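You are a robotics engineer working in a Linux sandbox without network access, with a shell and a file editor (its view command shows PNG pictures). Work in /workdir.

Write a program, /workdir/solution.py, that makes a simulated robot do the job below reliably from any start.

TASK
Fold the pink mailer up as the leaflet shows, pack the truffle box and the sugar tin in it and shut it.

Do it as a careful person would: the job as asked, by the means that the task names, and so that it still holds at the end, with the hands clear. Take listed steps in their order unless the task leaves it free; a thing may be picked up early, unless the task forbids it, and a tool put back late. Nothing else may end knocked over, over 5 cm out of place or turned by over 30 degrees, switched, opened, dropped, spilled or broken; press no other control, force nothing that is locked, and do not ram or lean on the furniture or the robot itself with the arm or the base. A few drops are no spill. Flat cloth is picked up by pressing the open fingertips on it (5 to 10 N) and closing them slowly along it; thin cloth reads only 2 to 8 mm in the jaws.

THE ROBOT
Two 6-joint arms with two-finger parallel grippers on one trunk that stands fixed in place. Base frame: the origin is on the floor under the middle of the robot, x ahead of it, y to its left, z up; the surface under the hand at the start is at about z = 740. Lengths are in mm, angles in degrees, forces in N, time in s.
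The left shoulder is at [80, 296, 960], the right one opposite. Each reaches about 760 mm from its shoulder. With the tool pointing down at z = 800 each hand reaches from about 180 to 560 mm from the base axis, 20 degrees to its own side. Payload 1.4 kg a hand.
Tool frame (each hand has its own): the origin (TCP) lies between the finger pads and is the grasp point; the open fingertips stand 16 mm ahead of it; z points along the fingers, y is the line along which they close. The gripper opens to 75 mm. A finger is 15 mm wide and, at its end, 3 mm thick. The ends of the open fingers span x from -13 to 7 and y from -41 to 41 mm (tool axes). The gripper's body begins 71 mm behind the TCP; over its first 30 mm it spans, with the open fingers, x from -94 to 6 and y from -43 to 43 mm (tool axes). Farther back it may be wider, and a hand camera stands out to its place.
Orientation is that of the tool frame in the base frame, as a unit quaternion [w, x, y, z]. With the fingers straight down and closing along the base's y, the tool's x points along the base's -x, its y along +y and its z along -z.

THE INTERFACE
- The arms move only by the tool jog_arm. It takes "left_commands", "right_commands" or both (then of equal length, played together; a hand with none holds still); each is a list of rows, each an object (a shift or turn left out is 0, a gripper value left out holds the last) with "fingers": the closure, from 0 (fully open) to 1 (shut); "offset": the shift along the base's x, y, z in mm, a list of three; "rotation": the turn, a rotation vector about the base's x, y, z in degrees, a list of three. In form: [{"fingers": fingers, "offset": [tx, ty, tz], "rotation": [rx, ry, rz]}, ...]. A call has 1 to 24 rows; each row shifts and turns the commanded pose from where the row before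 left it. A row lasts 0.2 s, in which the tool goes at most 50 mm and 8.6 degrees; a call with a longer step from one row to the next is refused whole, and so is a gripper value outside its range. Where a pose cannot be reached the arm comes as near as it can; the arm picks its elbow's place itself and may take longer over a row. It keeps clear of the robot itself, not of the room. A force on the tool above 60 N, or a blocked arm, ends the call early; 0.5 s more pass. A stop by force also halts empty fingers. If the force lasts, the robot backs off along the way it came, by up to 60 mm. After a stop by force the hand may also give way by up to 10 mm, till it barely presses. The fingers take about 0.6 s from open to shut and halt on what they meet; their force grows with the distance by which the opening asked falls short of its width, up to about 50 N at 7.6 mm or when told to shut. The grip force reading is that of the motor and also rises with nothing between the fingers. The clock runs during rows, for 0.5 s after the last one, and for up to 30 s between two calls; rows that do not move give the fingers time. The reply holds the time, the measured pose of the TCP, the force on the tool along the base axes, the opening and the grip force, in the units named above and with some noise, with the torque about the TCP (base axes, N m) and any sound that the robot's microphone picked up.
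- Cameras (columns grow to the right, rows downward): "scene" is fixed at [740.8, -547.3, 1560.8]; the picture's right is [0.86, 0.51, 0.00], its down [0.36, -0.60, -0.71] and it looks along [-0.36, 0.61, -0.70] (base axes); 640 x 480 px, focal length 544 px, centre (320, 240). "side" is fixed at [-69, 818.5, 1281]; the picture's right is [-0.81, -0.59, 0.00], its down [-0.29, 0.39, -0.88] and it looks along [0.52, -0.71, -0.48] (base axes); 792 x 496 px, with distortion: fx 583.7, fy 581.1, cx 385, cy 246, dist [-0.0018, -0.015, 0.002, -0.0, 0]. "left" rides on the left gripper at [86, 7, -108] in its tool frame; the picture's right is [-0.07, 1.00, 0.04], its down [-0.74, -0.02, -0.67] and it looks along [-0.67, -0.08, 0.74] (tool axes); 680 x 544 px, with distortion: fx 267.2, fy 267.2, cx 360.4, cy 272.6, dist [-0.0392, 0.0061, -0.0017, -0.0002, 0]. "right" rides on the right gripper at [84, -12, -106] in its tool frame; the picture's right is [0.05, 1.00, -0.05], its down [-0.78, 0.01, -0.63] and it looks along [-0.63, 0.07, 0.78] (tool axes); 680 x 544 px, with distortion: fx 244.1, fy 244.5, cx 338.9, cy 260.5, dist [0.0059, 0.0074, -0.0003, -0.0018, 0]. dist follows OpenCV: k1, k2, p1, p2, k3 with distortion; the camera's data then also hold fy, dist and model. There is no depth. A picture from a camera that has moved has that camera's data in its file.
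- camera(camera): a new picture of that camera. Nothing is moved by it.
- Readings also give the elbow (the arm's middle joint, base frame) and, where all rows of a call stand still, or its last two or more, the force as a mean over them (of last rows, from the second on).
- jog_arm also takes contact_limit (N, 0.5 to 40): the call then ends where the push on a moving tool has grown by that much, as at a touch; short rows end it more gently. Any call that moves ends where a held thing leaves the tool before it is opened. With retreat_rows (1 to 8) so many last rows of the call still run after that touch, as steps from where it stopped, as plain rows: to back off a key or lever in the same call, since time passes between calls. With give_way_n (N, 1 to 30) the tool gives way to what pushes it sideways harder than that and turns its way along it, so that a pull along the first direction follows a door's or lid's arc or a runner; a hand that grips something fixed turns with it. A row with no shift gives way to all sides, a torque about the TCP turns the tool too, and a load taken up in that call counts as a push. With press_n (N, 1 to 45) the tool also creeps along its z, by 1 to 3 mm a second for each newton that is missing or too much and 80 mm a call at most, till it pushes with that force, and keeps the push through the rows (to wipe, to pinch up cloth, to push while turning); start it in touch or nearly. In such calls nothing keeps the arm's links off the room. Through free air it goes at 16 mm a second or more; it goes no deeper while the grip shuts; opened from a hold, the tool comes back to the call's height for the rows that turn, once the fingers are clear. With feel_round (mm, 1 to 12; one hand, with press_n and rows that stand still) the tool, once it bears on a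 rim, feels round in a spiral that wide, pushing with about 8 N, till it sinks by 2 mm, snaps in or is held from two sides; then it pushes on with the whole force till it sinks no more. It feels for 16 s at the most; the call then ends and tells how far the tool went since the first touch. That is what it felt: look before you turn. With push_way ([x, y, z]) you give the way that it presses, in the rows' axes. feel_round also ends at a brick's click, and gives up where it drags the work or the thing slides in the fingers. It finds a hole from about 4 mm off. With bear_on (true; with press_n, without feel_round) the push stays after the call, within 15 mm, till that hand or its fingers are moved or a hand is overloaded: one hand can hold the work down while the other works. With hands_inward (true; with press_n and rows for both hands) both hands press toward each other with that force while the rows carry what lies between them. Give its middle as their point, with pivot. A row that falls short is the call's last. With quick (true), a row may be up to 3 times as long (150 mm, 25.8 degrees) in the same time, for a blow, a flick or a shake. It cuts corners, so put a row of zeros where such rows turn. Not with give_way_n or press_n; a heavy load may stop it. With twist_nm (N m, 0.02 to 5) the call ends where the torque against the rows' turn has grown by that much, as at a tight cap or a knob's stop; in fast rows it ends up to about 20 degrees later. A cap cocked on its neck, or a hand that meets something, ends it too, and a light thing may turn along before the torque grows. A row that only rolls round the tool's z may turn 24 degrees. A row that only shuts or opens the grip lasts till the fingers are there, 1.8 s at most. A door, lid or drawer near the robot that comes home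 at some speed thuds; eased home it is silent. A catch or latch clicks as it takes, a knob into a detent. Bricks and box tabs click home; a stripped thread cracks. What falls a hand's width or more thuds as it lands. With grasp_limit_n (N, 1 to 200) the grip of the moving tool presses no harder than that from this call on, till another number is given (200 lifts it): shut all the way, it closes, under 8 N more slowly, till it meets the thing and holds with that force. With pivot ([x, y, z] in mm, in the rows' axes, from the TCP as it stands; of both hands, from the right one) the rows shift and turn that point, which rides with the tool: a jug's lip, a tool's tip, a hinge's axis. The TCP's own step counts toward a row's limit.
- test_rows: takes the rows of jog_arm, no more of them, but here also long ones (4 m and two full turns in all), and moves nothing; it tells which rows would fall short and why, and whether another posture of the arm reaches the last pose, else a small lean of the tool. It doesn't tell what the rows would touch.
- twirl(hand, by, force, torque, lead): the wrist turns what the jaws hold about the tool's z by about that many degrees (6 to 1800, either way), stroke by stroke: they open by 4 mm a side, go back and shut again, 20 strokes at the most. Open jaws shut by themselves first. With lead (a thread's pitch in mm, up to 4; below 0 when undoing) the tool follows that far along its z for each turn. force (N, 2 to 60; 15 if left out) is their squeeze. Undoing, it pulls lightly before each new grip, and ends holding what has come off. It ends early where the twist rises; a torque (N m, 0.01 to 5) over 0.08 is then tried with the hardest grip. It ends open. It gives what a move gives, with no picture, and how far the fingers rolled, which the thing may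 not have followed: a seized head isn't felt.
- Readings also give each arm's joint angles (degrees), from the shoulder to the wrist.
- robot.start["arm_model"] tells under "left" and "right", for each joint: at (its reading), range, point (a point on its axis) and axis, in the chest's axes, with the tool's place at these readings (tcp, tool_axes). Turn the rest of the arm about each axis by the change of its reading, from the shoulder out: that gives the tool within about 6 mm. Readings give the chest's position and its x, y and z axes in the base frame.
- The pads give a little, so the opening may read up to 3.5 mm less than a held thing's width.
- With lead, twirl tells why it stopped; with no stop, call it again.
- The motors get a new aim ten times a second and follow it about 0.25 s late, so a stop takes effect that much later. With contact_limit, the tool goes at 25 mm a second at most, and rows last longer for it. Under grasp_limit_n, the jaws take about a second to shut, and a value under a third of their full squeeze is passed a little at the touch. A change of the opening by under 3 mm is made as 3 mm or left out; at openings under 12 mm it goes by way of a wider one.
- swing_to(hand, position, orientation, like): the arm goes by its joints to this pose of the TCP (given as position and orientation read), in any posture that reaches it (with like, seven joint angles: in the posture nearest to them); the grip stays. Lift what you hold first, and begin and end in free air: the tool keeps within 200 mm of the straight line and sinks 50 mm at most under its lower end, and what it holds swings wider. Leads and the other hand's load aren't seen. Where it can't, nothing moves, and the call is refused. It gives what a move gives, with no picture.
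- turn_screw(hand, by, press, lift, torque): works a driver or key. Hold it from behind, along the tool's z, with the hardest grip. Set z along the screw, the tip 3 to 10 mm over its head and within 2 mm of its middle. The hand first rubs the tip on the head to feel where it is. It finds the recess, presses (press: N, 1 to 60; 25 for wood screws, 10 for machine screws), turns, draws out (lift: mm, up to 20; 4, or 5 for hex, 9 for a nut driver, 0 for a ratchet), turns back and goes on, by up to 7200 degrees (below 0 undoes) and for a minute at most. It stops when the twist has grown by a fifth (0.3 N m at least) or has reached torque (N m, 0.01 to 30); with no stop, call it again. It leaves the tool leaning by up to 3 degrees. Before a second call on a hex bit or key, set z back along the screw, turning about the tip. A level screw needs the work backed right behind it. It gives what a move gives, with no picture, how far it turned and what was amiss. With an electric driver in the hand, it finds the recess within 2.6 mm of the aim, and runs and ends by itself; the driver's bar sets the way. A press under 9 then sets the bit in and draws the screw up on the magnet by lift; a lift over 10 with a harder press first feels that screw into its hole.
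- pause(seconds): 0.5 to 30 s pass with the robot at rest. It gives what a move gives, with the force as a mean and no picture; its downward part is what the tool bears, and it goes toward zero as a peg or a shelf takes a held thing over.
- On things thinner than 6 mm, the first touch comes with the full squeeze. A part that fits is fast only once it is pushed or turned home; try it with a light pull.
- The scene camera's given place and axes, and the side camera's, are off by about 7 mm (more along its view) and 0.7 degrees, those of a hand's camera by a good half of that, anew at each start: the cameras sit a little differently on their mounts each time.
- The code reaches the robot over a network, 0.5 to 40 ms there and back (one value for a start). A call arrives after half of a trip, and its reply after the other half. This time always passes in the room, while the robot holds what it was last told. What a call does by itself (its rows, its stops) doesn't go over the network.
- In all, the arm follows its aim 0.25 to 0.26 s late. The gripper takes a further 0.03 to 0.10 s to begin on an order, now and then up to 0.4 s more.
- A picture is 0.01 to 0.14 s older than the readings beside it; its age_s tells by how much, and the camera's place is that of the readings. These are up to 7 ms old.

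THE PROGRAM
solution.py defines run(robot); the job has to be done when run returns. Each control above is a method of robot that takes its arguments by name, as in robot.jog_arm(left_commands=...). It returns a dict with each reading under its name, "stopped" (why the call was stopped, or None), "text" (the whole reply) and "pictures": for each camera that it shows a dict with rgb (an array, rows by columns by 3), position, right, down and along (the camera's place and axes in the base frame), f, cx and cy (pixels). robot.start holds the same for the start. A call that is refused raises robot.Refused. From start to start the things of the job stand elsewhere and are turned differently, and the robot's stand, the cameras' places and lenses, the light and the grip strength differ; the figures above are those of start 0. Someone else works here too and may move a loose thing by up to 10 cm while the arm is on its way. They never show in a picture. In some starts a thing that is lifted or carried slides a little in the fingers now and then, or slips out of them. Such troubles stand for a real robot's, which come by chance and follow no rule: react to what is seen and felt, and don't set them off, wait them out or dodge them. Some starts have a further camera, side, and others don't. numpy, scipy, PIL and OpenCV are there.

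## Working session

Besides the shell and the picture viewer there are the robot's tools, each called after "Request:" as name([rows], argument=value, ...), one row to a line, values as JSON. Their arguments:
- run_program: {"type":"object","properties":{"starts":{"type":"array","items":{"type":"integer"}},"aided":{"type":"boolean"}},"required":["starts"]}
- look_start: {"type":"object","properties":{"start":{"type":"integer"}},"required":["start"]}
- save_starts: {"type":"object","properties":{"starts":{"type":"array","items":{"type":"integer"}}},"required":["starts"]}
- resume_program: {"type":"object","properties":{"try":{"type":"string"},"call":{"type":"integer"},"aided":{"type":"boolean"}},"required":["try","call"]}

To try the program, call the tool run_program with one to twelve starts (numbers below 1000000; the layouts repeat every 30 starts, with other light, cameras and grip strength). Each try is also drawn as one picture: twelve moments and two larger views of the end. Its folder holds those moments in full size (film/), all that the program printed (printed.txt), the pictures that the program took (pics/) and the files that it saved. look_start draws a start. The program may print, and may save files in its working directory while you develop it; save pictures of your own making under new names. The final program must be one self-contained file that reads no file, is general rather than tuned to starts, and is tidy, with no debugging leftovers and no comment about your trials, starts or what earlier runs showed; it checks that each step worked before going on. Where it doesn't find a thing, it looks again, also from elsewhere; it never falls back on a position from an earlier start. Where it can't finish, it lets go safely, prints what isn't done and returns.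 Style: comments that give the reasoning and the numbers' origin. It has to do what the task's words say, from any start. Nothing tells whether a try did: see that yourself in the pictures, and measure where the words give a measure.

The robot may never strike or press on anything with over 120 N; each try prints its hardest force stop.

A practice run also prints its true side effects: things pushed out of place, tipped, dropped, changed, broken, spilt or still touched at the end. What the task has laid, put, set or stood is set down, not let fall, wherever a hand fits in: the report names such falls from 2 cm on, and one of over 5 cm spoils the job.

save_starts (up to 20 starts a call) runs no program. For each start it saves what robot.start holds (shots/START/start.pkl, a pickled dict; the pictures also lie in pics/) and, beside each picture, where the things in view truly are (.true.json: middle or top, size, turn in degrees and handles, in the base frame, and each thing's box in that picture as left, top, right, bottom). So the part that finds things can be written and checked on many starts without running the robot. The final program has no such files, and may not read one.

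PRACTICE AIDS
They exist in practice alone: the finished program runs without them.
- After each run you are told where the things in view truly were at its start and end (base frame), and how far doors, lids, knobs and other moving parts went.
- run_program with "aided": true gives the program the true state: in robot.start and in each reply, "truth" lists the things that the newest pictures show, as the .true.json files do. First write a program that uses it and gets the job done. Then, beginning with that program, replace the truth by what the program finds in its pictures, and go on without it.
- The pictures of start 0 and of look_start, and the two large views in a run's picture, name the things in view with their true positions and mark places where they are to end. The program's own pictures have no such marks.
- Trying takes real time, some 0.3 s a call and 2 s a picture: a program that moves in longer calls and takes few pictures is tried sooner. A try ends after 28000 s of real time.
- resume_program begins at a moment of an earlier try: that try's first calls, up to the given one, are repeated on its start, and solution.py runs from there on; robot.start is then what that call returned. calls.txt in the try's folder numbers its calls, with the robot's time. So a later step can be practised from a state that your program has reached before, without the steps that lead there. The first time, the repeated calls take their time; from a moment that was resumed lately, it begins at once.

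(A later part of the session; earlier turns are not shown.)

```bash
cd /workdir; cat src/e_*.py
```

```text
# ------------------------------------------------------------------------------------------------
# Moving.  The joints are springs, so a push is made by commanding each joint beyond its place by
# torque / stiffness, and it is felt from how far the joints stay behind their command.
# ------------------------------------------------------------------------------------------------

STIFFNESS = np.radians([80, 80, 80, 10, 10, 10])  # N m per degree, from pressing on the table
FRICTION_LAG = vec(0.16, 0.32, 0.26, 0.3, 0.24, 0.2)  # degrees by which a moving joint trails
OPEN = 75.0
JAW_STEP = 3.1  # the jaws make no smaller steps
TIP = vec(2, 0, 16)  # the middle of the fingers' ends
PAD = vec(1, 0, 8)  # where shut jaws bear on card
PALM = vec(6, 0, -64)  # the edge of the gripper's body between the fingers


class Aim:
    """A waypoint: the tool point `at` lies at `point` and pushes with `force`; the jaws are `gap` apart."""

    def __init__(self, point, axes, gap, at=TIP, force=(0, 0, 0)):
        self.point, self.axes, self.gap = vec(*point), axes, gap
        self.at, self.force = vec(*at), vec(*force)
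        self.pose = pose_of(axes, self.point - axes @ self.at)
        self.shapes = {}

    def but(self, shift=0, **changes):
        given = dict(point=self.point + shift, axes=self.axes, gap=self.gap, at=self.at, force=self.force)
        return Aim(**given | changes)

    def slack(self, shift=0):
        return self.but(shift, force=(0, 0, 0))

    def carried(self, change):
        turn = change[:3, :3]
        return self.but(point=place(change, self.point), axes=turn @ self.axes, force=turn @ self.force)

    def toward(self, other, share):
        def mix(first, second):
            return first + (second - first) * share

        gap = mix(self.gap, other.gap)
        return Aim(mix(place(self.pose, other.at), other.point),
                   rot(rotvec_of(other.axes @ self.axes.T) * share) @ self.axes,
                   gap if abs(gap - other.gap) > JAW_STEP else other.gap, other.at, mix(self.force, other.force))


def tool_axes(camera_heading, lean=(0, 0)):
    """Fingers down, the camera toward a heading, then the wrist leant by so many degrees along x and y."""
    return rot((-lean[1], lean[0], 0)) @ rot_z(camera_heading) @ np.diag([1.0, -1, -1])


def balls(*stations):
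    """A row of touching balls through stations (x, y, z, radius)."""
    return np.vstack([steps(vec(*a), vec(*b), max(4, 0.4 * (a[3] + b[3]))) for a, b in zip(stations, stations[1:])])


# The robot's shape as balls, from the given sizes and from pictures.  A finger is a three-cornered
# plate: its edge on the camera's side runs along z, the other at 45 degrees.
FINGER_BALLS = np.vstack([balls((5.7, 1.3, 14.7, 1.3), (-4, 11, -48, 11)),
                          balls((-1.5, 1.3, 14.7, 1.3), (-30, 6, -22, 6), (-52, 9, -43, 10), (-82, 12, -58, 15))])
HAND_BALLS = np.vstack([*(balls((-82, y, -68, 13), (-6, y, -68, 13)) for y in (-30, 0, 30)),
                        balls((-44, 0, -166, 29), (-44, 0, -100, 29)), balls((-10, 0, -120, 9), (75, 0, -120, 9)),
                        [(90, 0, -116, 24)]])
LINK_BALLS = [balls((0, 0, 130, 33), (0, 0, 264, 38)), balls((0, 0, 0, 48), (60, 0, 60, 48), (110, 0, 60, 30), (245, 0, 60, 30)),
              vec((0, 0, 0, 36), (74, 0, 50, 32), (74, 0, 70, 32))]
FINGERS = 2 * len(FINGER_BALLS)
GRIPPER = FINGERS + len(HAND_BALLS)
RADII = np.vstack([FINGER_BALLS, FINGER_BALLS, HAND_BALLS, *LINK_BALLS])[:, 3]


def arm_balls(side, q, gap):
    """The balls' centres: first the fingers, then the rest of the hand, then the links."""
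    *links, _, tool = link_poses(side, q)
    finger = FINGER_BALLS + vec(0, gap / 2, 0, 0)
    parts = [(tool, np.vstack([finger, finger * vec(1, -1, 1, 1), HAND_BALLS])), *zip(links, LINK_BALLS)]
    return np.vstack([place(pose, part[:, :3]) for pose, part in parts])


class Arm:
    """One arm: what it was told, what it reads, and where it truly is."""

    def __init__(self, side, reply):
        self.side, self.sign = side, SIDES[side]
        self.calibration = Calibration(side)
        self.correction = np.eye(4)
        self.way_out, self.load, self.taken_at = [], None, None
        self.lag, self.trim = np.zeros(6), np.zeros(6)
        self.read(reply)
        self.told_gap = self.gap
        self.start_afresh()

    def read(self, reply):
        w, x, y, z = reply[f"{self.side}_orientation"]
        self.reading = pose_of(Rotation.from_quat([x, y, z, w]).as_matrix(), reply[f"{self.side}_position"])
        self.joints = solve_joints(self.side, self.reading)[0]
        self.gap = reply[f"{self.side}_width"]

    def start_afresh(self):
        self.told, self.wanted, self.lag = self.reading, self.joints, np.zeros(6)
        self.aim_here()

    def aim_here(self):
        pose = self.correction @ tool_pose(self.side, self.wanted + self.calibration.joint_error(self.wanted))
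        self.aim = Aim(place(pose, TIP), pose[:3, :3], self.told_gap)

    @property
    def pose(self):
        error = self.calibration.joint_error(self.joints, self.aim.force, self.aim.at)
        return self.correction @ tool_pose(self.side, self.joints + error)

    @property
    def point(self):
        return place(self.pose, self.aim.at)

    @property
    def push(self):
        """The force that the tool exerts, good to a newton or two."""
        behind = (solve_joints(self.side, self.told)[0] - self.lag - self.trim - self.joints) / FRICTION_LAG
        slopes = levers(self.side, self.joints, self.aim.at) / (STIFFNESS * FRICTION_LAG)[:, None]
        return np.linalg.lstsq(slopes, behind, rcond=None)[0]

    @property
    def lack(self):
        """The force with which the joints' springs pull the tool toward its aim, beyond the one that was planned."""
        slopes = levers(self.side, self.joints, self.aim.at)
        return np.linalg.solve(1000 * np.radians(slopes.T / STIFFNESS @ slopes), self.aim.point - self.point)

    def joints_for(self, aim):
        """What the joints should read at an aim, what to add for its force, and the room to the limits."""
        q = solve_joints(self.side, inverse(self.correction) @ aim.pose)
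        wanted = q[0] - self.calibration.joint_error(q[0], aim.force, aim.at)
        spring = levers(self.side, wanted, aim.at) @ aim.force / STIFFNESS
        return wanted, spring, min(q[1], (wanted + spring - JOINT_LOW).min(), (JOINT_HIGH - wanted - spring).min())

    def shape_at(self, aim):
        """The arm's balls where they are and where they are commanded to be, and its room to its own limits.
        The robot keeps itself clear by the commanded posture, keeps its hands 160 mm ahead of its middle,
        and takes an arm for blocked whose joint stays some 20 degrees behind."""
        if self.side not in aim.shapes:
            wanted, spring, joint_room = self.joints_for(aim)
            q = solve_joints(self.side, inverse(self.correction) @ aim.pose)[0]
            told = arm_balls(self.side, wanted + spring, aim.gap)
            room = min(2 * joint_room, 4 * (17 - np.abs(spring).max()),
                       (told[:, 0] - RADII)[np.r_[:GRIPPER, -3:0]].min() - 160)
            aim.shapes[self.side] = (place(self.correction, arm_balls(self.side, q, aim.gap)), told,
                                     room if joint_room > 0 else joint_room - 50)
        return aim.shapes[self.side]

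    def row_to(self, aim):
        wanted, spring, _ = self.joints_for(aim)
        self.lag = np.clip(self.lag + 2 * (wanted - self.wanted), -FRICTION_LAG, FRICTION_LAG)
        change = change_between(self.told, tool_pose(self.side, wanted + spring + self.lag + self.trim))
        change /= max(1, norm(change[:3]) / 49, norm(change[3:]) / 8.5)
        self.told = pose_of(rot(change[3:]) @ self.told[:3, :3], self.told[:3, 3] + change[:3])
        self.aim, self.wanted = aim, wanted
        gap = 0 if self.load else aim.gap
        if abs(gap - self.told_gap) > JAW_STEP or gap == 0:
            self.told_gap = gap
        return {"offset": change[:3].tolist(), "rotation": change[3:].tolist(),
                "fingers": float(np.clip(1 - self.told_gap / OPEN, 0, 1))}


class Rig:
    """Both arms and the cameras, with what is known of the things that they must keep clear of."""

    def __init__(self, robot):
        self.robot = robot
        self.left, self.right = self.arms = [Arm(side, robot.start) for side in SIDES]
        self.fixed_cameras = [name for name in ("scene", "side") if name in robot.start["pictures"]]
        self.fixed_poses = {}
        self.mailer, self.surroundings = None, None
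        self.goods, self.packed, self.dropped = {}, {}, {}  # on the table, in the mailer, and yet to be found again
        self.clicks, self.latched, self.felt_lid, self.attempt = 0, [], 0, 0

    @property
    def table(self):
        return self.mailer.middle[2] - HALF_CARD

    def other(self, arm):
        return self.left if arm is self.right else self.right

    def take(self, reply):
        for arm in self.arms:
            arm.read(reply)
        self.clicks += reply["text"].count("click")

    def follow(self, paths, speed=30, rest=0, **options):
        """Runs arms through their lists of aims side by side, at `speed` millimetres a row."""
        rows = [{arm: arm.aim for arm in paths}]
        for i in range(max(len(path) for path in paths.values())):
            legs = {arm: (rows[-1][arm], path[min(i, len(path) - 1)]) for arm, path in paths.items()}
            # A newton of push is some 4 mm of command.
            count = math.ceil(max(max(norm(end.point - place(start.pose, end.at)) / speed, 0.5,
                                      norm(end.force - start.force) * 4 / max(speed, 10),
                                      norm(rotvec_of(end.axes @ start.axes.T)) / min(7.5, speed))
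                                  for start, end in legs.values()) - 1e-6)
            rows += [{arm: start.toward(end, (k + 1) / count) for arm, (start, end) in legs.items()} for k in range(count)]
        rows = rows[1:] + rows[-1:] * rest
        for first in range(0, len(rows), 24):
            reply = self.robot.jog_arm(**options, **{
                f"{arm.side}_commands": [arm.row_to(row[arm]) for row in rows[first:first + 24]] for arm in paths})
            self.take(reply)
            stopped = reply["stopped"] or ("out of reach" if "short" in reply["text"] else "")
            if stopped:
                debug(stopped, reply["left_contact_force"], reply["right_contact_force"])
                holding = {arm: [arm.aim] for arm in self.arms if arm.aim.force.any()}
                for arm in self.arms:
                    arm.start_afresh()
                if "left the tool" not in stopped or any(arm.load for arm in self.arms):
                    raise Trouble(f"a move ended early: {stopped}")
                # Card that gives way between the jaws also counts as a thing lost.
                done = first + int(re.search(r"row (\d+)", stopped)[1]) - 1
                return self.follow(holding | {arm: [row[arm] for row in rows[done:]] for arm in paths}, speed, **options)

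    def move(self, arm, *aims, **options):
        self.follow({arm: aims}, **options)

    def room(self, arm, aim, beside=None, mailer=None, touching=()):
        """An arm's least spare room (about millimetres) at an aim, with the other arm at the aim `beside`.
        The fingers may touch the table, card that lies on it and the panels and goods named."""
        mailer = mailer or self.mailer
        centres, told, own_room = arm.shape_at(aim)
        if own_room < -50:
            return own_room
        spare = [own_room, (centres[:, 2] - RADII)[FINGERS:].min() - self.table - 8,
                 (mailer.distance(centres[FINGERS:]) - RADII[FINGERS:]).min() - 3,
                 (mailer.distance(centres[:FINGERS], [*mailer.lying(), *touching]) - RADII[:FINGERS]).min() * 2]
        if self.surroundings:
            spare.append((self.surroundings.room(centres) - RADII).min() - 5)
        spare += [(cdist(centres, good.corners).min(1) - RADII).min() for name, good in self.goods.items() if name not in touching]
        if beside:
            others = self.other(arm).shape_at(beside)
            true, told = (cdist(*pair) - RADII - RADII[:, None] for pair in zip((centres, told), others))
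            spare += [true.min() - 3, told[GRIPPER:].min() - 22, told[:, GRIPPER:].min() - 22]
        return min(spare)

    def travel(self, arm, goal):
        """Takes one arm through free air, joint by joint, by way of a detour if the straight way is blocked."""
        other, start = self.other(arm), arm.aim.slack()
        arm.correction = arm.calibration.root

        def between(first, last):
            ends = [solve_joints(arm.side, inverse(arm.correction) @ aim.pose)[0] for aim in (first, last)]
            poses = [arm.correction @ tool_pose(arm.side, q) for q in steps(*ends, 2.5)[1:-1]]
            return [Aim(place(pose, TIP), pose[:3, :3], last.gap) for pose in poses] + [last]

        def spare(aim):
            least = min(self.room(arm, aim, other.aim), place(aim.pose, TIP)[2] - self.table)
            if not arm.load:
                return least
            load = place(aim.pose, arm.load.corners)
            return min(least, self.mailer.distance(load).min(), self.surroundings.room(load).min(), load[:, 2].min() - self.table)

        def room_along(path, at_first, at_last, worst=-np.inf):
            # Near its ends a path can have no more room than they have.
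            least = np.inf
            for k in sorted(range(len(path) - 1), key=lambda k: abs(k - len(path) / 2)):
                least = min(least, spare(path[k]) - min(30, at_first - 2 + 2 * k, at_last + 2 * (len(path) - k - 3)))
                if least < worst:
                    break
            return least

        def exits(aim):
            ways = [-aim.axes[:, 2], *itertools.product((-1, 0, 1), (-1, 0, 1), (0.4, 1.5))]
            ends = [end for end in (aim.but(90 * unit(way)) for way in ways) if arm.joints_for(end)[2] > 0]
            ends.sort(key=lambda end: -room_along([*between(aim, end), end], spare(aim), np.inf))
            return [[], *([end] for end in ends[:4]), *([end, end.but(80 * EZ)] for end in ends[:1])]

        def routes():
            yield start, goal
            ways = itertools.product(exits(start), ([], [self.parked(arm)]), exits(goal))
            yield from sorted(([start, *out, *middle, *back[::-1], goal] for out, middle, back in ways), key=len)

        at_start, at_goal, best = spare(start), spare(goal), (-np.inf, None)
        for route in routes():
            if all(arm.joints_for(aim)[2] > 0 for aim in route[1:]):
                path = [aim for leg in zip(route, route[1:]) for aim in between(*leg)]
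                best = max(best, (room_along(path, at_start, at_goal, best[0]), path), key=lambda entry: entry[0])
                if best[0] >= 0:
                    break
        if best[0] < 0: explain_travel(self, arm, best, at_start, at_goal)
        if best[1] is None or min(map(spare, best[1])) < min(0, at_start, at_goal) - 4:
            raise Trouble(f"no free way for the {arm.side} arm")
        # Every second point is a row, and the last rows slow down.
        *path, before, goal = start, *best[1]
        self.move(arm, *path[1::2], *(before.toward(goal, share) for share in (0, 0.7, 1)), speed=48)
        # What is left of the miss in free air is the error in the robot's own weight compensation.
        arm.trim = arm.trim + 0.3 * (arm.wanted - arm.joints)

    def bring(self, goals):
        """Takes the arms to their goals in turn.  The second first makes way if it has to."""
        (first, goal), *_ = goals.items()
        if self.room(first, goal, self.other(first).aim) < min(15, self.room(first, goal)):
            self.park(self.other(first))
        for arm, goal in goals.items():
            self.travel(arm, goal)

    def parked(self, arm):
        return Aim((330, -340 * arm.sign, self.table + 200), tool_axes(180), arm.aim.gap)

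    def park(self, *arms):
        for arm in arms:
            if norm(place(arm.aim.pose, TIP) - self.parked(arm).point) > 20:
                self.travel(arm, self.parked(arm))

    def fixed_view(self, name):
        """A fixed camera's picture, with its calibrated pose once that is known, and the arms masked."""
        view = View(self.robot.camera(camera=name)["pictures"][name])
        if name in self.fixed_poses:
            view.pose, view.anchor, view.doubt = self.fixed_poses[name], self.mailer.middle, vec(1, 1, 1, 0.3, 0.3, 0.2)
        for arm in self.arms:
            view.hide(arm.shape_at(arm.aim)[0], RADII)
        return view

    def all_views(self):
        return [*map(self.fixed_view, self.fixed_cameras), *map(self.view, self.arms)]

    def view(self, arm):
        """A hand's picture, with the calibrated pose of its camera and the other arm masked."""
        view = View(self.robot.camera(camera=arm.side)["pictures"][arm.side])
        arm.correction = arm.calibration.root
        view.side, view.joints, view.gap = arm.side, arm.joints, arm.gap
        view.mount = inverse(arm.reading) @ view.pose
        view.pose = arm.pose @ arm.calibration.mount(view.mount)
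        view.anchor, view.doubt = arm.pose[:3, 3], vec(1.5, 1.5, 1.5, 0.35, 0.35, 0.35)
        view.hide(self.other(arm).shape_at(self.other(arm).aim)[0][GRIPPER:], RADII[GRIPPER:])
        return view
```

```bash
cd /workdir; cat src/h_*.py src/k_*.py
```

```text
# ------------------------------------------------------------------------------------------------
# Working with one hand while the other holds.  A stroke is a list of stages: an aim for the working
# hand, and the mailer as it is then.  A plan makes a stroke for a mailer.
# ------------------------------------------------------------------------------------------------


def choose(options, room_of, enough=6):
    """The first of the options that leaves enough room, or else the one that leaves most."""
    best = (-np.inf, None)
    for option in options:
        least = np.inf
        for room in room_of(option):
            least = min(least, room)
            if least <= best[0]:
                break
        best = max(best, (least, option), key=lambda entry: entry[0])
        if best[0] >= enough:
            break
    explain(*best) if best[0] < enough else 0
    if best[0] < -4:
        raise Trouble("the hands find no room")
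    return best[1]


def presses(rig, arm, point, force, gap):
    """Ways for a hand to press the card down with both fingertips at a point."""
    for lean, turn in itertools.product((15, 28, 40), (0, 25, -25, 45, -45, 75, -75)):
        toward = heading(arm_root(arm.side) - point) + turn
        press = Aim(point, tool_axes(toward, lean * vec(cos(toward), sin(toward))), gap, (6.5, 0, 16), -force * EZ)
        if rig.room(arm, press) > 0:
            yield press


def floor_holds(rig, arm, stages, rows=(0, 12, 24, -20, 33), columns=(0, 20, -20, 45, -45, 70, -70), gaps=(40, 70)):
    """Holds on the flat card, each after the aim that leads to it.  Those near the line of the stroke's push
    come first; with open jaws and 30 N a hold stands about 1 N m of twist."""
    points = [rig.mailer.point(x * arm.sign, y, HALF_CARD) for y in rows for x in columns]
    twists = [max(abs(np.cross(aim.point - point, aim.force)[2]) for aim, _ in stages) for point in points]
    force = 12 + 1.4 * max(norm(aim.force) for aim, _ in stages)
    for twist, point in sorted(zip(twists, points), key=lambda entry: entry[0]):
        for press in presses(rig, arm, point, force, gaps[-1] if twist > 500 else gaps[0]) if twist < 1100 else ():
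            yield press.slack(30 * EZ), press


def side_panels(side):
    return [f"{side} {part}" for part in ("outer wall", "wall top", "inner wall", "front ear", "back ear")]


def wall_grip(mailer, side, gap, lift=0, lean=0):
    """Jaws astride a side wall, the outer finger along its outside, the palm just on its top."""
    sign = SIDES[side]
    return Aim(mailer.point(sign * (OUTER_X + HALF_CARD), -34, 72 + lift),
               mailer.axes @ rot_y(sign * lean) @ tool_axes(-90, (0, -40)), gap, PALM - sign * max(gap, ROLLED_WALL) / 2 * EY)


def wall_holds(rig, arm, stages):
    """The hold on a finished side wall."""
    hold = wall_grip(rig.mailer, arm.side, ROLLED_WALL - 2.5).but(force=-12 * EZ)
    yield hold.slack(70 * EZ - 30 * hold.axes[:, 2]).but(gap=44), hold


def front_holds(rig, arm, stages):
    """Jaws on the front wall, with the hand leaning out of the lid's way, just clear of the side wall."""
    for lean in (45, 38, 52):
        axes = rig.mailer.axes @ tool_axes(90 - 90 * arm.sign, (lean * arm.sign, 0))
        hold = Aim(rig.mailer.point((76 - 28 * sin(lean) / cos(lean)) * arm.sign, -WALL_Y, 48), axes, 0, force=-15 * EZ)
        yield hold.slack(20 * EZ - 25 * axes[:, 2]).but(gap=30), hold


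def rim_holds(rig, arm, stages):
    """Both fingertips on a side wall's top.  Too far in they still rest on it, but too far out they slip off."""
    for lean, row in itertools.product((52, 47, 58), (-22, -30)):
        axes = rig.mailer.axes @ tool_axes(90 - 90 * arm.sign, (lean * arm.sign, 0))
        hold = Aim(rig.mailer.point(88 * arm.sign, row, WALL_HEIGHT), axes, 44, (7, 0, 16), -18 * EZ)
        yield hold.slack(rig.mailer.way(5 * arm.sign, 0, 20)), hold


def tray_holds(rig, arm, stages):
    return itertools.chain(front_holds(rig, arm, stages), rim_holds(rig, arm, stages))


def coarse_first(stroke):
    """The stages in the order in which room is checked: the ends, then ever more between."""
    return [stroke[0], stroke[-1], *(stroke[k] for k in sorted(range(1, len(stroke) - 1), key=lambda k: -(k & -k)))]


def set_up(rig, arm, plans, touching, holds=floor_holds, creases=()):
    """Picks a plan and brings the hand to its start.  The other hand takes hold of the mailer, unless it
    already holds it.  Gives the stroke's aims, for the mailer as it is seen from there."""
    holder, before = rig.other(arm), rig.mailer
    holding = holder.aim.force.any()

    def options():
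        for plan in plans:
            stages = coarse_first(plan(before))
            if all(rig.room(arm, aim, None, state, touching) > -4 for aim, state in stages):
                for above, hold in [(holder.aim, holder.aim)] if holding else holds(rig, holder, stages):
                    yield plan, stages, above, hold

    def room_of(option):
        _, stages, above, hold = option
        yield from (rig.room(arm, aim, braced(hold, aim), state, touching) for aim, state in stages)
        if not holding:
            yield from (rig.room(holder, above, aim, state) for aim, state in stages[:2])
            astride = hold.but(gap=above.gap)
            lift = 8 * EZ * (hold.point[2] > rig.table + 20)
            yield from (rig.room(holder, braced(astride, aim).but(lift), None, state) for aim, state in stages)

    plan, stages, above, hold = choose(options(), room_of)
    note(getattr(plan, "keywords", ""), place(inverse(before.pose), hold.point)[:2], before.axes.T @ hold.axes[:, 2] * 10)
    if holding:
        rig.travel(arm, stages[0][0])
        look(rig, arm, creases=creases)
    else:
        rig.bring({holder: above, arm: stages[0][0]})
        look(rig, arm, holder, creases=creases)
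        if not is_at(rig, before.pose, 2.5):
            raise Trouble("the mailer has moved")
        above, hold = (aim.carried(rig.mailer.pose @ inverse(before.pose)) for aim in (above, hold))
        holder.way_out = [hold.slack(), hold.slack().but(gap=above.gap), above]
        landing = hold.but(force=-2 * EZ)
        rig.move(holder, *holder.way_out[::-1], landing, landing, hold, speed=15)
        show(rig, holder, "hold")
        if holder.point[2] < hold.point[2] - 15:
            raise Trouble(f"the {holder.side} hand has slipped off")
    return [aim for aim, _ in plan(rig.mailer)]


def braced(hold, aim):
    """The hold, pushing against the working hand: the card slides easily on the table."""
    return hold.but(force=vec(*-0.7 * aim.force[:2], hold.force[2])) if hold.force[2] and (aim.force.any() or hold.force[:2].any()) else hold


def work(rig, arm, *aims, **options):
    holder = rig.other(arm)
    rig.follow({arm: aims, holder: [braced(holder.aim, aim) for aim in aims]}, **options)


def drive(rig, arm, aims, parts, most, repeats=1, **options):
    """Works through the aims in some parts.  Creases differ, so the push that was missing at the end of one
    part, up to `most`, is added in the next.  The last aim is repeated while the hand stays short of it."""
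    ways, extra = [unit(way + 1e-9) for way in np.gradient([aim.point for aim in aims], axis=0)], 0
    for part in [*np.array_split(range(len(aims)), parts), *[[-1]] * repeats]:
        work(rig, arm, *(aims[k].but(force=aims[k].force + extra * ways[k]) for k in part), **options)
        extra = np.clip(extra + arm.lack @ ways[part[-1]], 0, most)
        if CHUNK or repeats > 1: show(rig, arm)
        if part[-1] == -1 and (aims[-1].point - arm.point) @ ways[-1] < 3:
            break


def track(rig, arm, aims, extra):
    """Keeps the hand on its path: at every second aim the push that is added to the planned one is corrected,
    up to 4 N.  Gives its last value."""
    for k in range(0, len(aims), 2):
        work(rig, arm, *(aim.but(force=aim.force + extra) for aim in aims[k:k + 2]), speed=10)
        show(rig, arm); truth(rig, arm.side)
        if norm(arm.aim.point - arm.point) > 30:
            raise Trouble(f"the {arm.side} hand has left its path")
        extra = extra + 0.8 * arm.lack
        extra = extra / max(1, norm(extra) / 4)
    return extra


def let_go(rig, holder):
    way_out, holder.way_out = holder.way_out, []
    rig.move(holder, *way_out, speed=20)


def finish_stroke(rig, arm, expected):
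    """Lets go, and measures the creases that are expected to have come to rest at new angles."""
    let_go(rig, rig.other(arm))
    for name, angle in expected.items():
        rig.mailer = rig.mailer.bent(name, angle)
    look(rig, arm, rig.other(arm), creases=list(expected))




# ------------------------------------------------------------------------------------------------
# The lid.
# ------------------------------------------------------------------------------------------------

LID_PARTS = ["lid", "tuck flap", "front wall"]
PRESS_RADIUS = 75  # so far from its hinge a fingertip presses the lid, while the other one hangs outside


def curl_stroke(mailer, name, across, along, slant, camera_side, turn, last):
    """Takes an upright flap by its faces and twists it round its crease by `turn`, which spares the lid's
    own crease.  From there the outer fingertip pushes it on.  The fingers slant from the direction `along`."""
    panel = PANEL[name]
    z, x = along * cos(slant) - panel.away * sin(slant), camera_side * (panel.away * cos(slant) + along * sin(slant))
    hand = np.c_[x, np.cross(z, x), z]

    def stage(angle, gap, off=0, push=None):
        state = mailer.folded({name: angle})
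        axes = mailer.folded({name: min(angle, turn)}).frame(name)[:3, :3] @ hand
        if push is None:
            return Aim(state.point(*panel.spot(42, across) + HALF_CARD * EZ, on=name) - off * axes[:, 2], axes, gap), state
        force = state.way(0, 0, push * crease_torque(mailer, name, angle) / 46, on=name)
        return Aim(state.point(*panel.spot(46, across), on=name), axes, gap, TIP - hand[2, 1] * gap / 2 * EY, force), state

    first, rest = min(mailer.angles[name], turn), 0.58 * last
    return [stage(first, 36, 45), stage(first, 36), *(stage(angle, 0) for angle in steps(first, turn, 7)),
            *(stage(angle, 24, push=1) for angle in steps(turn, last, 7)),
            *(stage(angle, 24, push=0) for angle in steps(last, rest, 10)), stage(rest, 30), stage(rest, 30, 48)]


def curl(rig, arm, name, plans, rest):
    start, astride, *aims = set_up(rig, arm, plans, [name], front_holds)
    pushing = [k for k, aim in enumerate(aims) if aim.force.any()]
    rig.move(arm, start, astride, speed=15)
    rig.move(arm, aims[0], rest=3)
    show(rig, arm); show(rig, rig.other(arm)); truth(rig, "left", "right")
    work(rig, arm, *aims[:pushing[0]])
    show(rig, arm); truth(rig, "left", "right")
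    work(rig, arm, aims[pushing[0]], speed=12)
    drive(rig, arm, aims[pushing[0]:pushing[-1] + 1], 1, 6, 3, speed=12)
    rig.robot.pause(seconds=6)
    show(rig, arm); truth(rig, "left", "right")
    work(rig, arm, *aims[pushing[-1] + 1:])
    finish_stroke(rig, arm, {"lid": 0, name: rest})


def crease_wing(rig, arm):
    name = f"{arm.side} lid wing"
    curl(rig, arm, name, (partial(curl_stroke, name=name, across=185, along=-EY, slant=slant, camera_side=1, turn=turn, last=160)
                          for slant in (56, 50, 62) for turn in (88, 78)), 93)


def crease_tuck(rig, arm):
    curl(rig, arm, "tuck flap", (partial(curl_stroke, name="tuck flap", across=across * arm.sign, along=-arm.sign * EX,
                                         slant=slant, camera_side=-1, turn=turn, last=114)
                                 for turn in (78, 70) for slant in (45, 38) for across in (20, 0)), 64)


def lid_press(mailer, sign, across, lean, angle, slant, gap, force):
    """A stage with the rear fingertip on the lid, while the tuck flap slides down the front wall."""
    hand, lid = tool_axes(90 - 90 * sign, (lean * sign, 0)), PANEL["lid"]
    state = mailer.folded({"lid": angle, "tuck flap": np.interp(angle, (67, 90), (106, 90))})
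    return Aim(state.point(*lid.spot(PRESS_RADIUS, across * sign), on="lid"), mailer.axes @ rot_x(slant) @ hand,
               gap, (6, hand[1, 1] * gap / 2, 16), state.way(0, 0, force, on="lid")), state


def pressing_stroke(mailer, sign, across, lean):
    stage, first = partial(lid_press, mailer, sign, across, lean, slant=6, gap=70), min(mailer.angles["lid"], 85)
    stages = [stage(angle, force=4) for angle in steps(first, 91, 4)]
    (touching, _), (shut, state) = stages[0], stages[-1]
    return [(touching.slack(40 * EZ), mailer), (touching.slack(), mailer), *stages, (shut.slack(), state), (shut.slack(70 * EZ), state)]


def closing_strokes(mailer, sign, across, lean):
    """The jaws straddle the corner between lid and tuck flap.  First the front fingertip folds the flap to 113
    degrees; under 105 its end would land on the front wall.  Then both swing the lid over until the flap is
    15 mm inside.  Last the front fingertip comes out, while the rear one pushes on."""
    hand, lid, tuck = tool_axes(90 - 90 * sign, (lean * sign, 0)), PANEL["lid"], PANEL["tuck flap"]
    first, loose = mailer.angles["lid"], min(mailer.angles[tuck.name], 100)

    def straddling(angle, fold, gap=None):
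        state, slant = mailer.folded({"lid": angle, tuck.name: fold}), max(angle + fold / 2 - 88, 0)
        on_flap = np.interp(fold, (loose, 113), (0, 3.2))
        on_lid = (crease_torque(mailer, "lid", angle) - on_flap * (45 + lid.length * cos(fold))) / 100 * (angle > first)
        gap = gap or min((45 * sin(fold) + 12) / cos(angle - slant), OPEN)
        force = state.way(0, 0, on_flap, on=tuck.name) + state.way(0, 0, on_lid, on="lid")
        return Aim(state.point(*tuck.spot(45, across * sign), on=tuck.name), mailer.axes @ rot_x(slant) @ hand,
                   gap, (6, -hand[1, 1] * gap / 2, 16), force), state

    def swinging(start, end):
        return [straddling(angle, 113, 2 * 45 * cos(113 / 2)) for angle in steps(start, end, 5)[1:]]

    press, upright = partial(lid_press, mailer, sign, across, lean), min(first, 48)
    return ([(straddling(first, loose)[0].slack(30 * EZ), mailer), straddling(first, loose),
             *(straddling(upright, fold) for fold in (*np.linspace(loose, 113, 5)[1:], 113, 113)),
             *swinging(upright, max(upright, 16))],
            swinging(max(upright, 16), 67),
            [press(68, 26, 47, 4), press(70, 10, 47, 4), *pressing_stroke(mailer.folded({"lid": 72}), sign, across, lean)[2:]])


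def lid_plan(rig, arm, stroke, stages_of=list):
    plans = (partial(stroke, sign=arm.sign, across=across, lean=lean) for lean in (30, 38, 22) for across in (10, 25, 40))
    return choose(plans, lambda plan: (rig.room(arm, aim, None, state, LID_PARTS) for aim, state in stages_of(plan(rig.mailer))), 0)


def press_home(rig, arm, stroke):
    """Presses the lid down, and feels how far it comes up again: that shows only poorly in pictures."""
    *aims, slack, clear = (aim for aim, _ in stroke)
    rig.move(arm, *aims, speed=10)
    show(rig, arm); truth(rig, "right")
    if arm.point[2] > slack.point[2] + 30:
        raise Trouble("the lid does not go down")
    # The flap wedges against the front wall on its last millimetres.
    rig.move(arm, slack.but(force=-(14 + 3 * rig.attempt) * EZ), speed=10)
    rig.robot.pause(seconds=15)
    show(rig, arm); truth(rig, "right")
    rig.move(arm, aims[-1], speed=10)
    shut = min(arm.point[2], slack.point[2] + 3)
    show(rig, arm); truth(rig, "right")
    rig.move(arm, slack, slack.but(25 * EZ), speed=10, rest=8)
    truth(rig, "right")
    rig.move(arm, slack.but(force=-EZ), speed=6)
    rig.felt_lid = 91 - heading((PRESS_RADIUS, arm.point[2] - shut))
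    show(rig, arm); truth(rig, "right"); debug("felt", rig.felt_lid)
    rig.move(arm, clear)
    rig.mailer = stroke[-1][1]
    inspect(rig, ["lid"])


def tuck_in(rig, arm):
    """From 16 degrees on the push goes straight down.  Then the other hand lets go, or it would be in a wing's way."""
    plan = lid_plan(rig, arm, closing_strokes, itertools.chain.from_iterable)
    aims = set_up(rig, arm, [lambda mailer: plan(mailer)[0]], LID_PARTS, tray_holds)
    folding, swinging, pressing = plan(rig.mailer)
    extra = track(rig, arm, aims, np.zeros(3))
    rig.mailer = folding[-1][1]
    let_go(rig, rig.other(arm))
    rig.park(rig.other(arm))
    track(rig, arm, [aim for aim, _ in swinging], extra)
    press_home(rig, arm, pressing)


def press_lid(rig, arm):
    plan = lid_plan(rig, arm, pressing_stroke)
    rig.bring({arm: plan(rig.mailer)[0][0]})
    look(rig, *rig.arms)
    press_home(rig, arm, plan(rig.mailer))
```

```bash
cd /workdir; cat src/j2*.py; cat runs/112_start12/log.txt | cut -c1-200 | head -40
```

```text
# ------------------------------------------------------------------------------------------------
# Bringing the mailer to where both hands can work on it.
# ------------------------------------------------------------------------------------------------

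BEST_DISTANCE = 418  # Farther off the hands cannot stand upright; nearer, a hard push takes them to the robot's body.
BLANK_CENTRE = vec(0, 45, 0)


def contour(mailer):
    """Points along the card's edges, in the mailer's own frame."""
    return place(inverse(mailer.pose), [place(mailer.frames[i], point) for i, point in zip(OUTLINE[0][::3], OUTLINE[1][::3])])


def work_place(rig):
    """Square in front of the robot, as far as the things round it and the table's edge allow.  Flaps may hang
    over that edge, but a fingertip could not reach one that ends just short of it."""
    mailer, around, card = rig.mailer, rig.surroundings, contour(rig.mailer)
    ends = [(INNER_END * sign, 0, 0) for side, sign in SIDES.items() if f"{side} inner wall" in mailer.lying()]
    for_hands = [(INNER_END * sign * share, y, 0) for side, sign in SIDES.items() if f"{side} outer wall" in mailer.lying()
                 for share in (1.08, 1.2) for y in (-30, 0, 30)]
    borne = [*PANEL["base"].corners, *([(0, -108, 0), (60, -108, 0)] if "front wall" in mailer.lying() else [])]

    def cost(x, y, turn):
        pose = pose_of(rot_z(turn - 90), (x, y, mailer.middle[2]))
        lack = min(around.inside(place(pose, borne)).min(), around.distance(place(pose, card)).min() - 10, 0)
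        awkward = sum(-10 < around.inside(place(pose, end)) < 16 for end in ends)
        cramped = max(20 - around.distance(place(pose, for_hands)).min(), 0) if for_hands else 0
        return abs(x - BEST_DISTANCE) + 2 * abs(y) + 8 * abs(turn) - 20 * lack + 25 * awkward + 3 * cramped, pose

    return min(itertools.starmap(cost, itertools.product(range(330, 475, 4), range(-40, 41, 10), (0, -4, 4))),
               key=lambda entry: entry[0])[1]


def glide(first, last):
    """The poses through which the mailer slides from one to another, turning about its centre."""
    change = change_between(*(pose @ pose_of(np.eye(3), BLANK_CENTRE) for pose in (first, last)))
    count = 2 + int(max(norm(change[:3]) / 15, norm(change[3:]) / 5))
    return [motion(change * share, place(first, BLANK_CENTRE)) @ first for share in np.linspace(0, 1, count)]


def moves_to(rig, goal):
    return [pose @ inverse(rig.mailer.pose) for pose in glide(rig.mailer.pose, goal)]


def route_to(rig, goal):
    """Straight to the goal, or by way of a place to turn.  Gives the poses and the points that the card passes."""
    start, around, card = rig.mailer.pose, rig.surroundings, contour(rig.mailer)
    middle = (place(start, BLANK_CENTRE) + place(goal, BLANK_CENTRE)) / 2
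    routes = [[goal]] + [[*(pose_of(pose[:3, :3], middle + (x, y, 0) - pose[:3, :3] @ BLANK_CENTRE) for pose in (start, goal)), goal]
                         for x in range(-80, 41, 20) for y in range(-120, 121, 30)]
    wanted = min(10, *(around.distance(place(pose, card)).min() for pose in (start, goal)))

    def cost(route):
        poses = [pose for leg in zip([start, *route], route) for pose in glide(*leg)]
        swept = np.vstack([place(pose, card) for pose in poses])
        lack = min(around.distance(swept).min() - wanted, swept[:, 0].min() - 130, 0,
                   min(around.inside(place(pose, BLANK_CENTRE)) for pose in poses) - 70)
        in_way = sum(cdist(good.corners[:len(COMPASS):2], swept).min() < 15 for good in rig.goods.values())
        return len(poses) + 5 * len(route) - 20 * lack + 20 * in_way, route, swept

    return min(map(cost, routes), key=lambda entry: entry[0])[1:]


def is_at(rig, goal, slack=1):
    change = change_between(rig.mailer.pose, goal)
    return norm(change[:2]) < 7 * slack and abs(change[5]) < 1.8 * slack


def slide(rig, holds, moves):
    """Leads the holds through the mailer's moves.  The table's friction differs, so a hand that stays behind
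    pushes harder; it gives way by some 5 mm a newton."""
    paths = {arm: [hold.carried(move) for move in moves] for arm, hold in holds.items()}
    ways = {arm: [way / max(norm(way), 2) for way in np.gradient([aim.point for aim in path], axis=0)] for arm, path in paths.items()}
    pushes = dict.fromkeys(holds, 1)
    for part in [*np.array_split(range(len(moves)), 1 + (len(moves) > 4)), [-1], [-1]]:
        rig.follow({arm: [path[k].but(force=path[k].force + pushes[arm] * ways[arm][k]) for k in part]
                    for arm, path in paths.items()}, speed=15)
        lags = {arm: (path[part[-1]].point - arm.point) @ ways[arm][part[-1]] for arm, path in paths.items()}
        pushes = {arm: np.clip(pushes[arm] + 0.15 * lags[arm], 0, 6) for arm in holds}
        if part[-1] in (-1, len(moves) - 1) and max(lags.values()) < 4:
            break
    rig.mailer = rig.mailer.moved(moves[-1] @ rig.mailer.pose)


def opposite_ends(mailer):
    """Pairs of flaps that lie flat and end opposite each other, with the place along them, either way round."""
    pairs = [(f"left {part}", f"right {part}", across)
             for part, across in (("back ear", 87), ("front ear", -87), ("inner wall", 0), ("lid wing", 195))]
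    for *names, across in pairs + [("front wall", "tuck flap", across) for across in (-40, 40)]:
        if set(names) <= set(mailer.lying()):
            yield from ((names, across), (names[::-1], across))


def end_holds(rig, moves, names, across):
    """A hook behind each of two flaps, and through how many of the moves both hands can follow."""
    mailer, holds, half_way = rig.mailer, {}, moves[len(moves) // 2]

    def reach(arm, hold):
        for count, move in enumerate(moves):
            beside = [other.carried(move) for other in holds.values()]
            if rig.room(arm, hold.carried(move), *beside, mailer=mailer.moved(move @ mailer.pose)) < 4:
                return count
        return len(moves)

    for arm, panel in zip(rig.arms, map(PANEL.get, names)):
        hooks = [hook(mailer.moved(half_way @ mailer.pose), arm, panel, 5, pitch).carried(inverse(half_way)).but(
            point=mailer.point(*panel.spot(panel.length, across)), force=-3.5 * mailer.way(*panel.away) - 2 * EZ)
            for pitch in (12, 24, 36)]
        hold = max(hooks, key=partial(reach, arm))
        moves, holds[arm] = moves[:reach(arm, hold)], hold
    return holds, len(moves)


def drag_to(rig, goal, slack=1):
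    """Slides the flat card between both hands.  Fingertips on its top would not do: they grip it hardly better
    than the table does."""
    for _ in range(8):
        if is_at(rig, goal, slack):
            return
        poses = glide(rig.mailer.pose, goal)[:16]
        moves = [pose @ inverse(poses[0]) for pose in poses]

        def merit(option):
            """Over the table's edge a fingertip may catch on it."""
            points = vec(*(place(move, hold.point) for hold in option[0].values() for move in moves[:option[1] + 1]))
            return [10 * option[1] - 20 - 3 * (rig.surroundings.inside(points).min() < 16)]

        def behind(hold, up):
            return hold.slack(vec(*-2 * hold.force[:2], up))

        holds, count = choose((end_holds(rig, moves, *ends) for ends in opposite_ends(rig.mailer)), merit, 10 * len(moves) - 20)
        rig.bring({arm: behind(hold, 40) for arm, hold in holds.items()})
        look(rig, *rig.arms)
        if not is_at(rig, poses[0], 2.5):
            continue
        holds = {arm: hold.carried(rig.mailer.pose @ inverse(poses[0])) for arm, hold in holds.items()}
        moves = moves_to(rig, poses[count - 1])
        rig.follow({arm: [behind(hold, 6), behind(hold, -2), hold] for arm, hold in holds.items()}, speed=10, rest=1)
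        slide(rig, holds, moves)
        rig.follow({arm: [behind(hold.carried(moves[-1]), up) for up in (3, 50)] for arm, hold in holds.items()})
        look(rig, *rig.arms, shift=8)
        debug("drag", *(place(inverse(poses[0]), hold.point)[:2] for hold in holds.values()), len(moves), change_between(poses[count - 1], rig.mailer.pose)[[0, 1, 5]])


def lead_to(rig, goal, slack=1):
    """Slides the mailer by its upright front wall."""
    for _ in range(3):
        if is_at(rig, goal, slack):
            return
        mailer, moves = rig.mailer, moves_to(rig, goal)

        def room_of(option):
            arm, lean = option
            for state in (mailer, mailer.moved(goal)):
                yield from (rig.room(arm, aim, None, state, ["front wall"]) for aim, _ in plumb_stroke(state, arm.side, lean))

        arm, lean = choose(itertools.product(nearest_arms(rig, mailer.middle), (10, 20, 30, 40, 48)), room_of)
        rig.park(rig.other(arm))
        rig.travel(arm, plumb_stroke(mailer, arm.side, lean)[0][0])
        look(rig, arm)
        (start, _), (astride, _), (grip, _) = plumb_stroke(rig.mailer, arm.side, lean)
        moves = moves_to(rig, goal)
        rig.move(arm, start, astride, grip, speed=15, rest=2)
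        slide(rig, {arm: grip}, moves)
        rig.move(arm, *(aim.carried(moves[-1]) for aim in (grip, astride, astride, start)))
        look(rig, arm, shift=8, creases=["front wall"])


def settle(rig):
    """Brings the mailer to its place if it is not there, after clearing the goods from its way and from
    that of the fingers."""
    goal = work_place(rig)
    route, swept = ([], place(rig.mailer.pose, contour(rig.mailer))) if is_at(rig, goal, 2) else route_to(rig, goal)
    ends = [(x * sign, y, 0) for side, sign in SIDES.items() if f"{side} outer wall" in rig.mailer.lying()
            for x in (240, 262) for y in range(-45, 46, 15)]
    taken = np.vstack([swept, *(place(goal, end) for end in ends)])
    if route: debug("route", [(p[:2, 3], round(heading(p[:, 0]))) for p in route])
    for name, good in list(rig.goods.items()):
        if cdist(good.corners, taken).min() < (15 if route else 6):
            set_aside(rig, name, taken)
    for pose in route:
        (lead_to if rig.mailer.angles["front wall"] > 70 else drag_to)(rig, pose, 1 if pose is goal else 2)


 travel l -2 ends 16 34 at 0/14 17 l own [-25 10 90 80 0 -25]
 travel r -0 ends 29 34 at 0/18 29 r own [34 25 81 73 0 34]
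calibrated 18 1.2584907975889075
calibrated 18 1.304052220028563
route [(array([414., 0.]), -90)]
sugar tin [449.7 -258.9 745.7] [449.6 -258.6 745.7] [54. 54. 19.5]
 #67 r [129.1 300.9 11.3] err [-1.5 -0.7 0.3] push [-0.3 0.1 -0.5] w 75.1
width 52.8
load [1.5 -0.8 9.5] [1.2 -0.3 9.7] 0.015113394544795104
 room -20 drag_to
TROUBLE the hands find no room go run do_job settle drag_to choose
#85 look lr 0.99 [452.3 70.6] -157.1 lbe=-1(+0)
route [(array([414., 0.]), -90)]
 room -20 drag_to
TROUBLE the hands find no room go run do_job settle drag_to choose
#98 look lr 0.99 [452.3 70.4] -157.1 lbe=-1(-1)
route [(array([414., 0.]), -90)]
 room -20 drag_to
TROUBLE the hands find no room go run do_job settle drag_to choose
#111 look lr 0.98 [452.3 70.4] -157.1 lbe=-1(-1)
route [(array([414., 0.]), -90)]
 room -20 drag_to
TROUBLE the hands find no room go run do_job settle drag_to choose
#124 look lr 0.99 [452.4 70.5] -157.1 lbe=-1(+0)
route [(array([414., 0.]), -90)]
 room -20 drag_to
TROUBLE the hands find no room go run do_job settle drag_to choose
#137 look lr 0.99 [452.2 70.5] -157.1 lbe=-1(+0)
TROUBLE 5 attempts to lift the left back ear have failed <module> run main go run do_job
```

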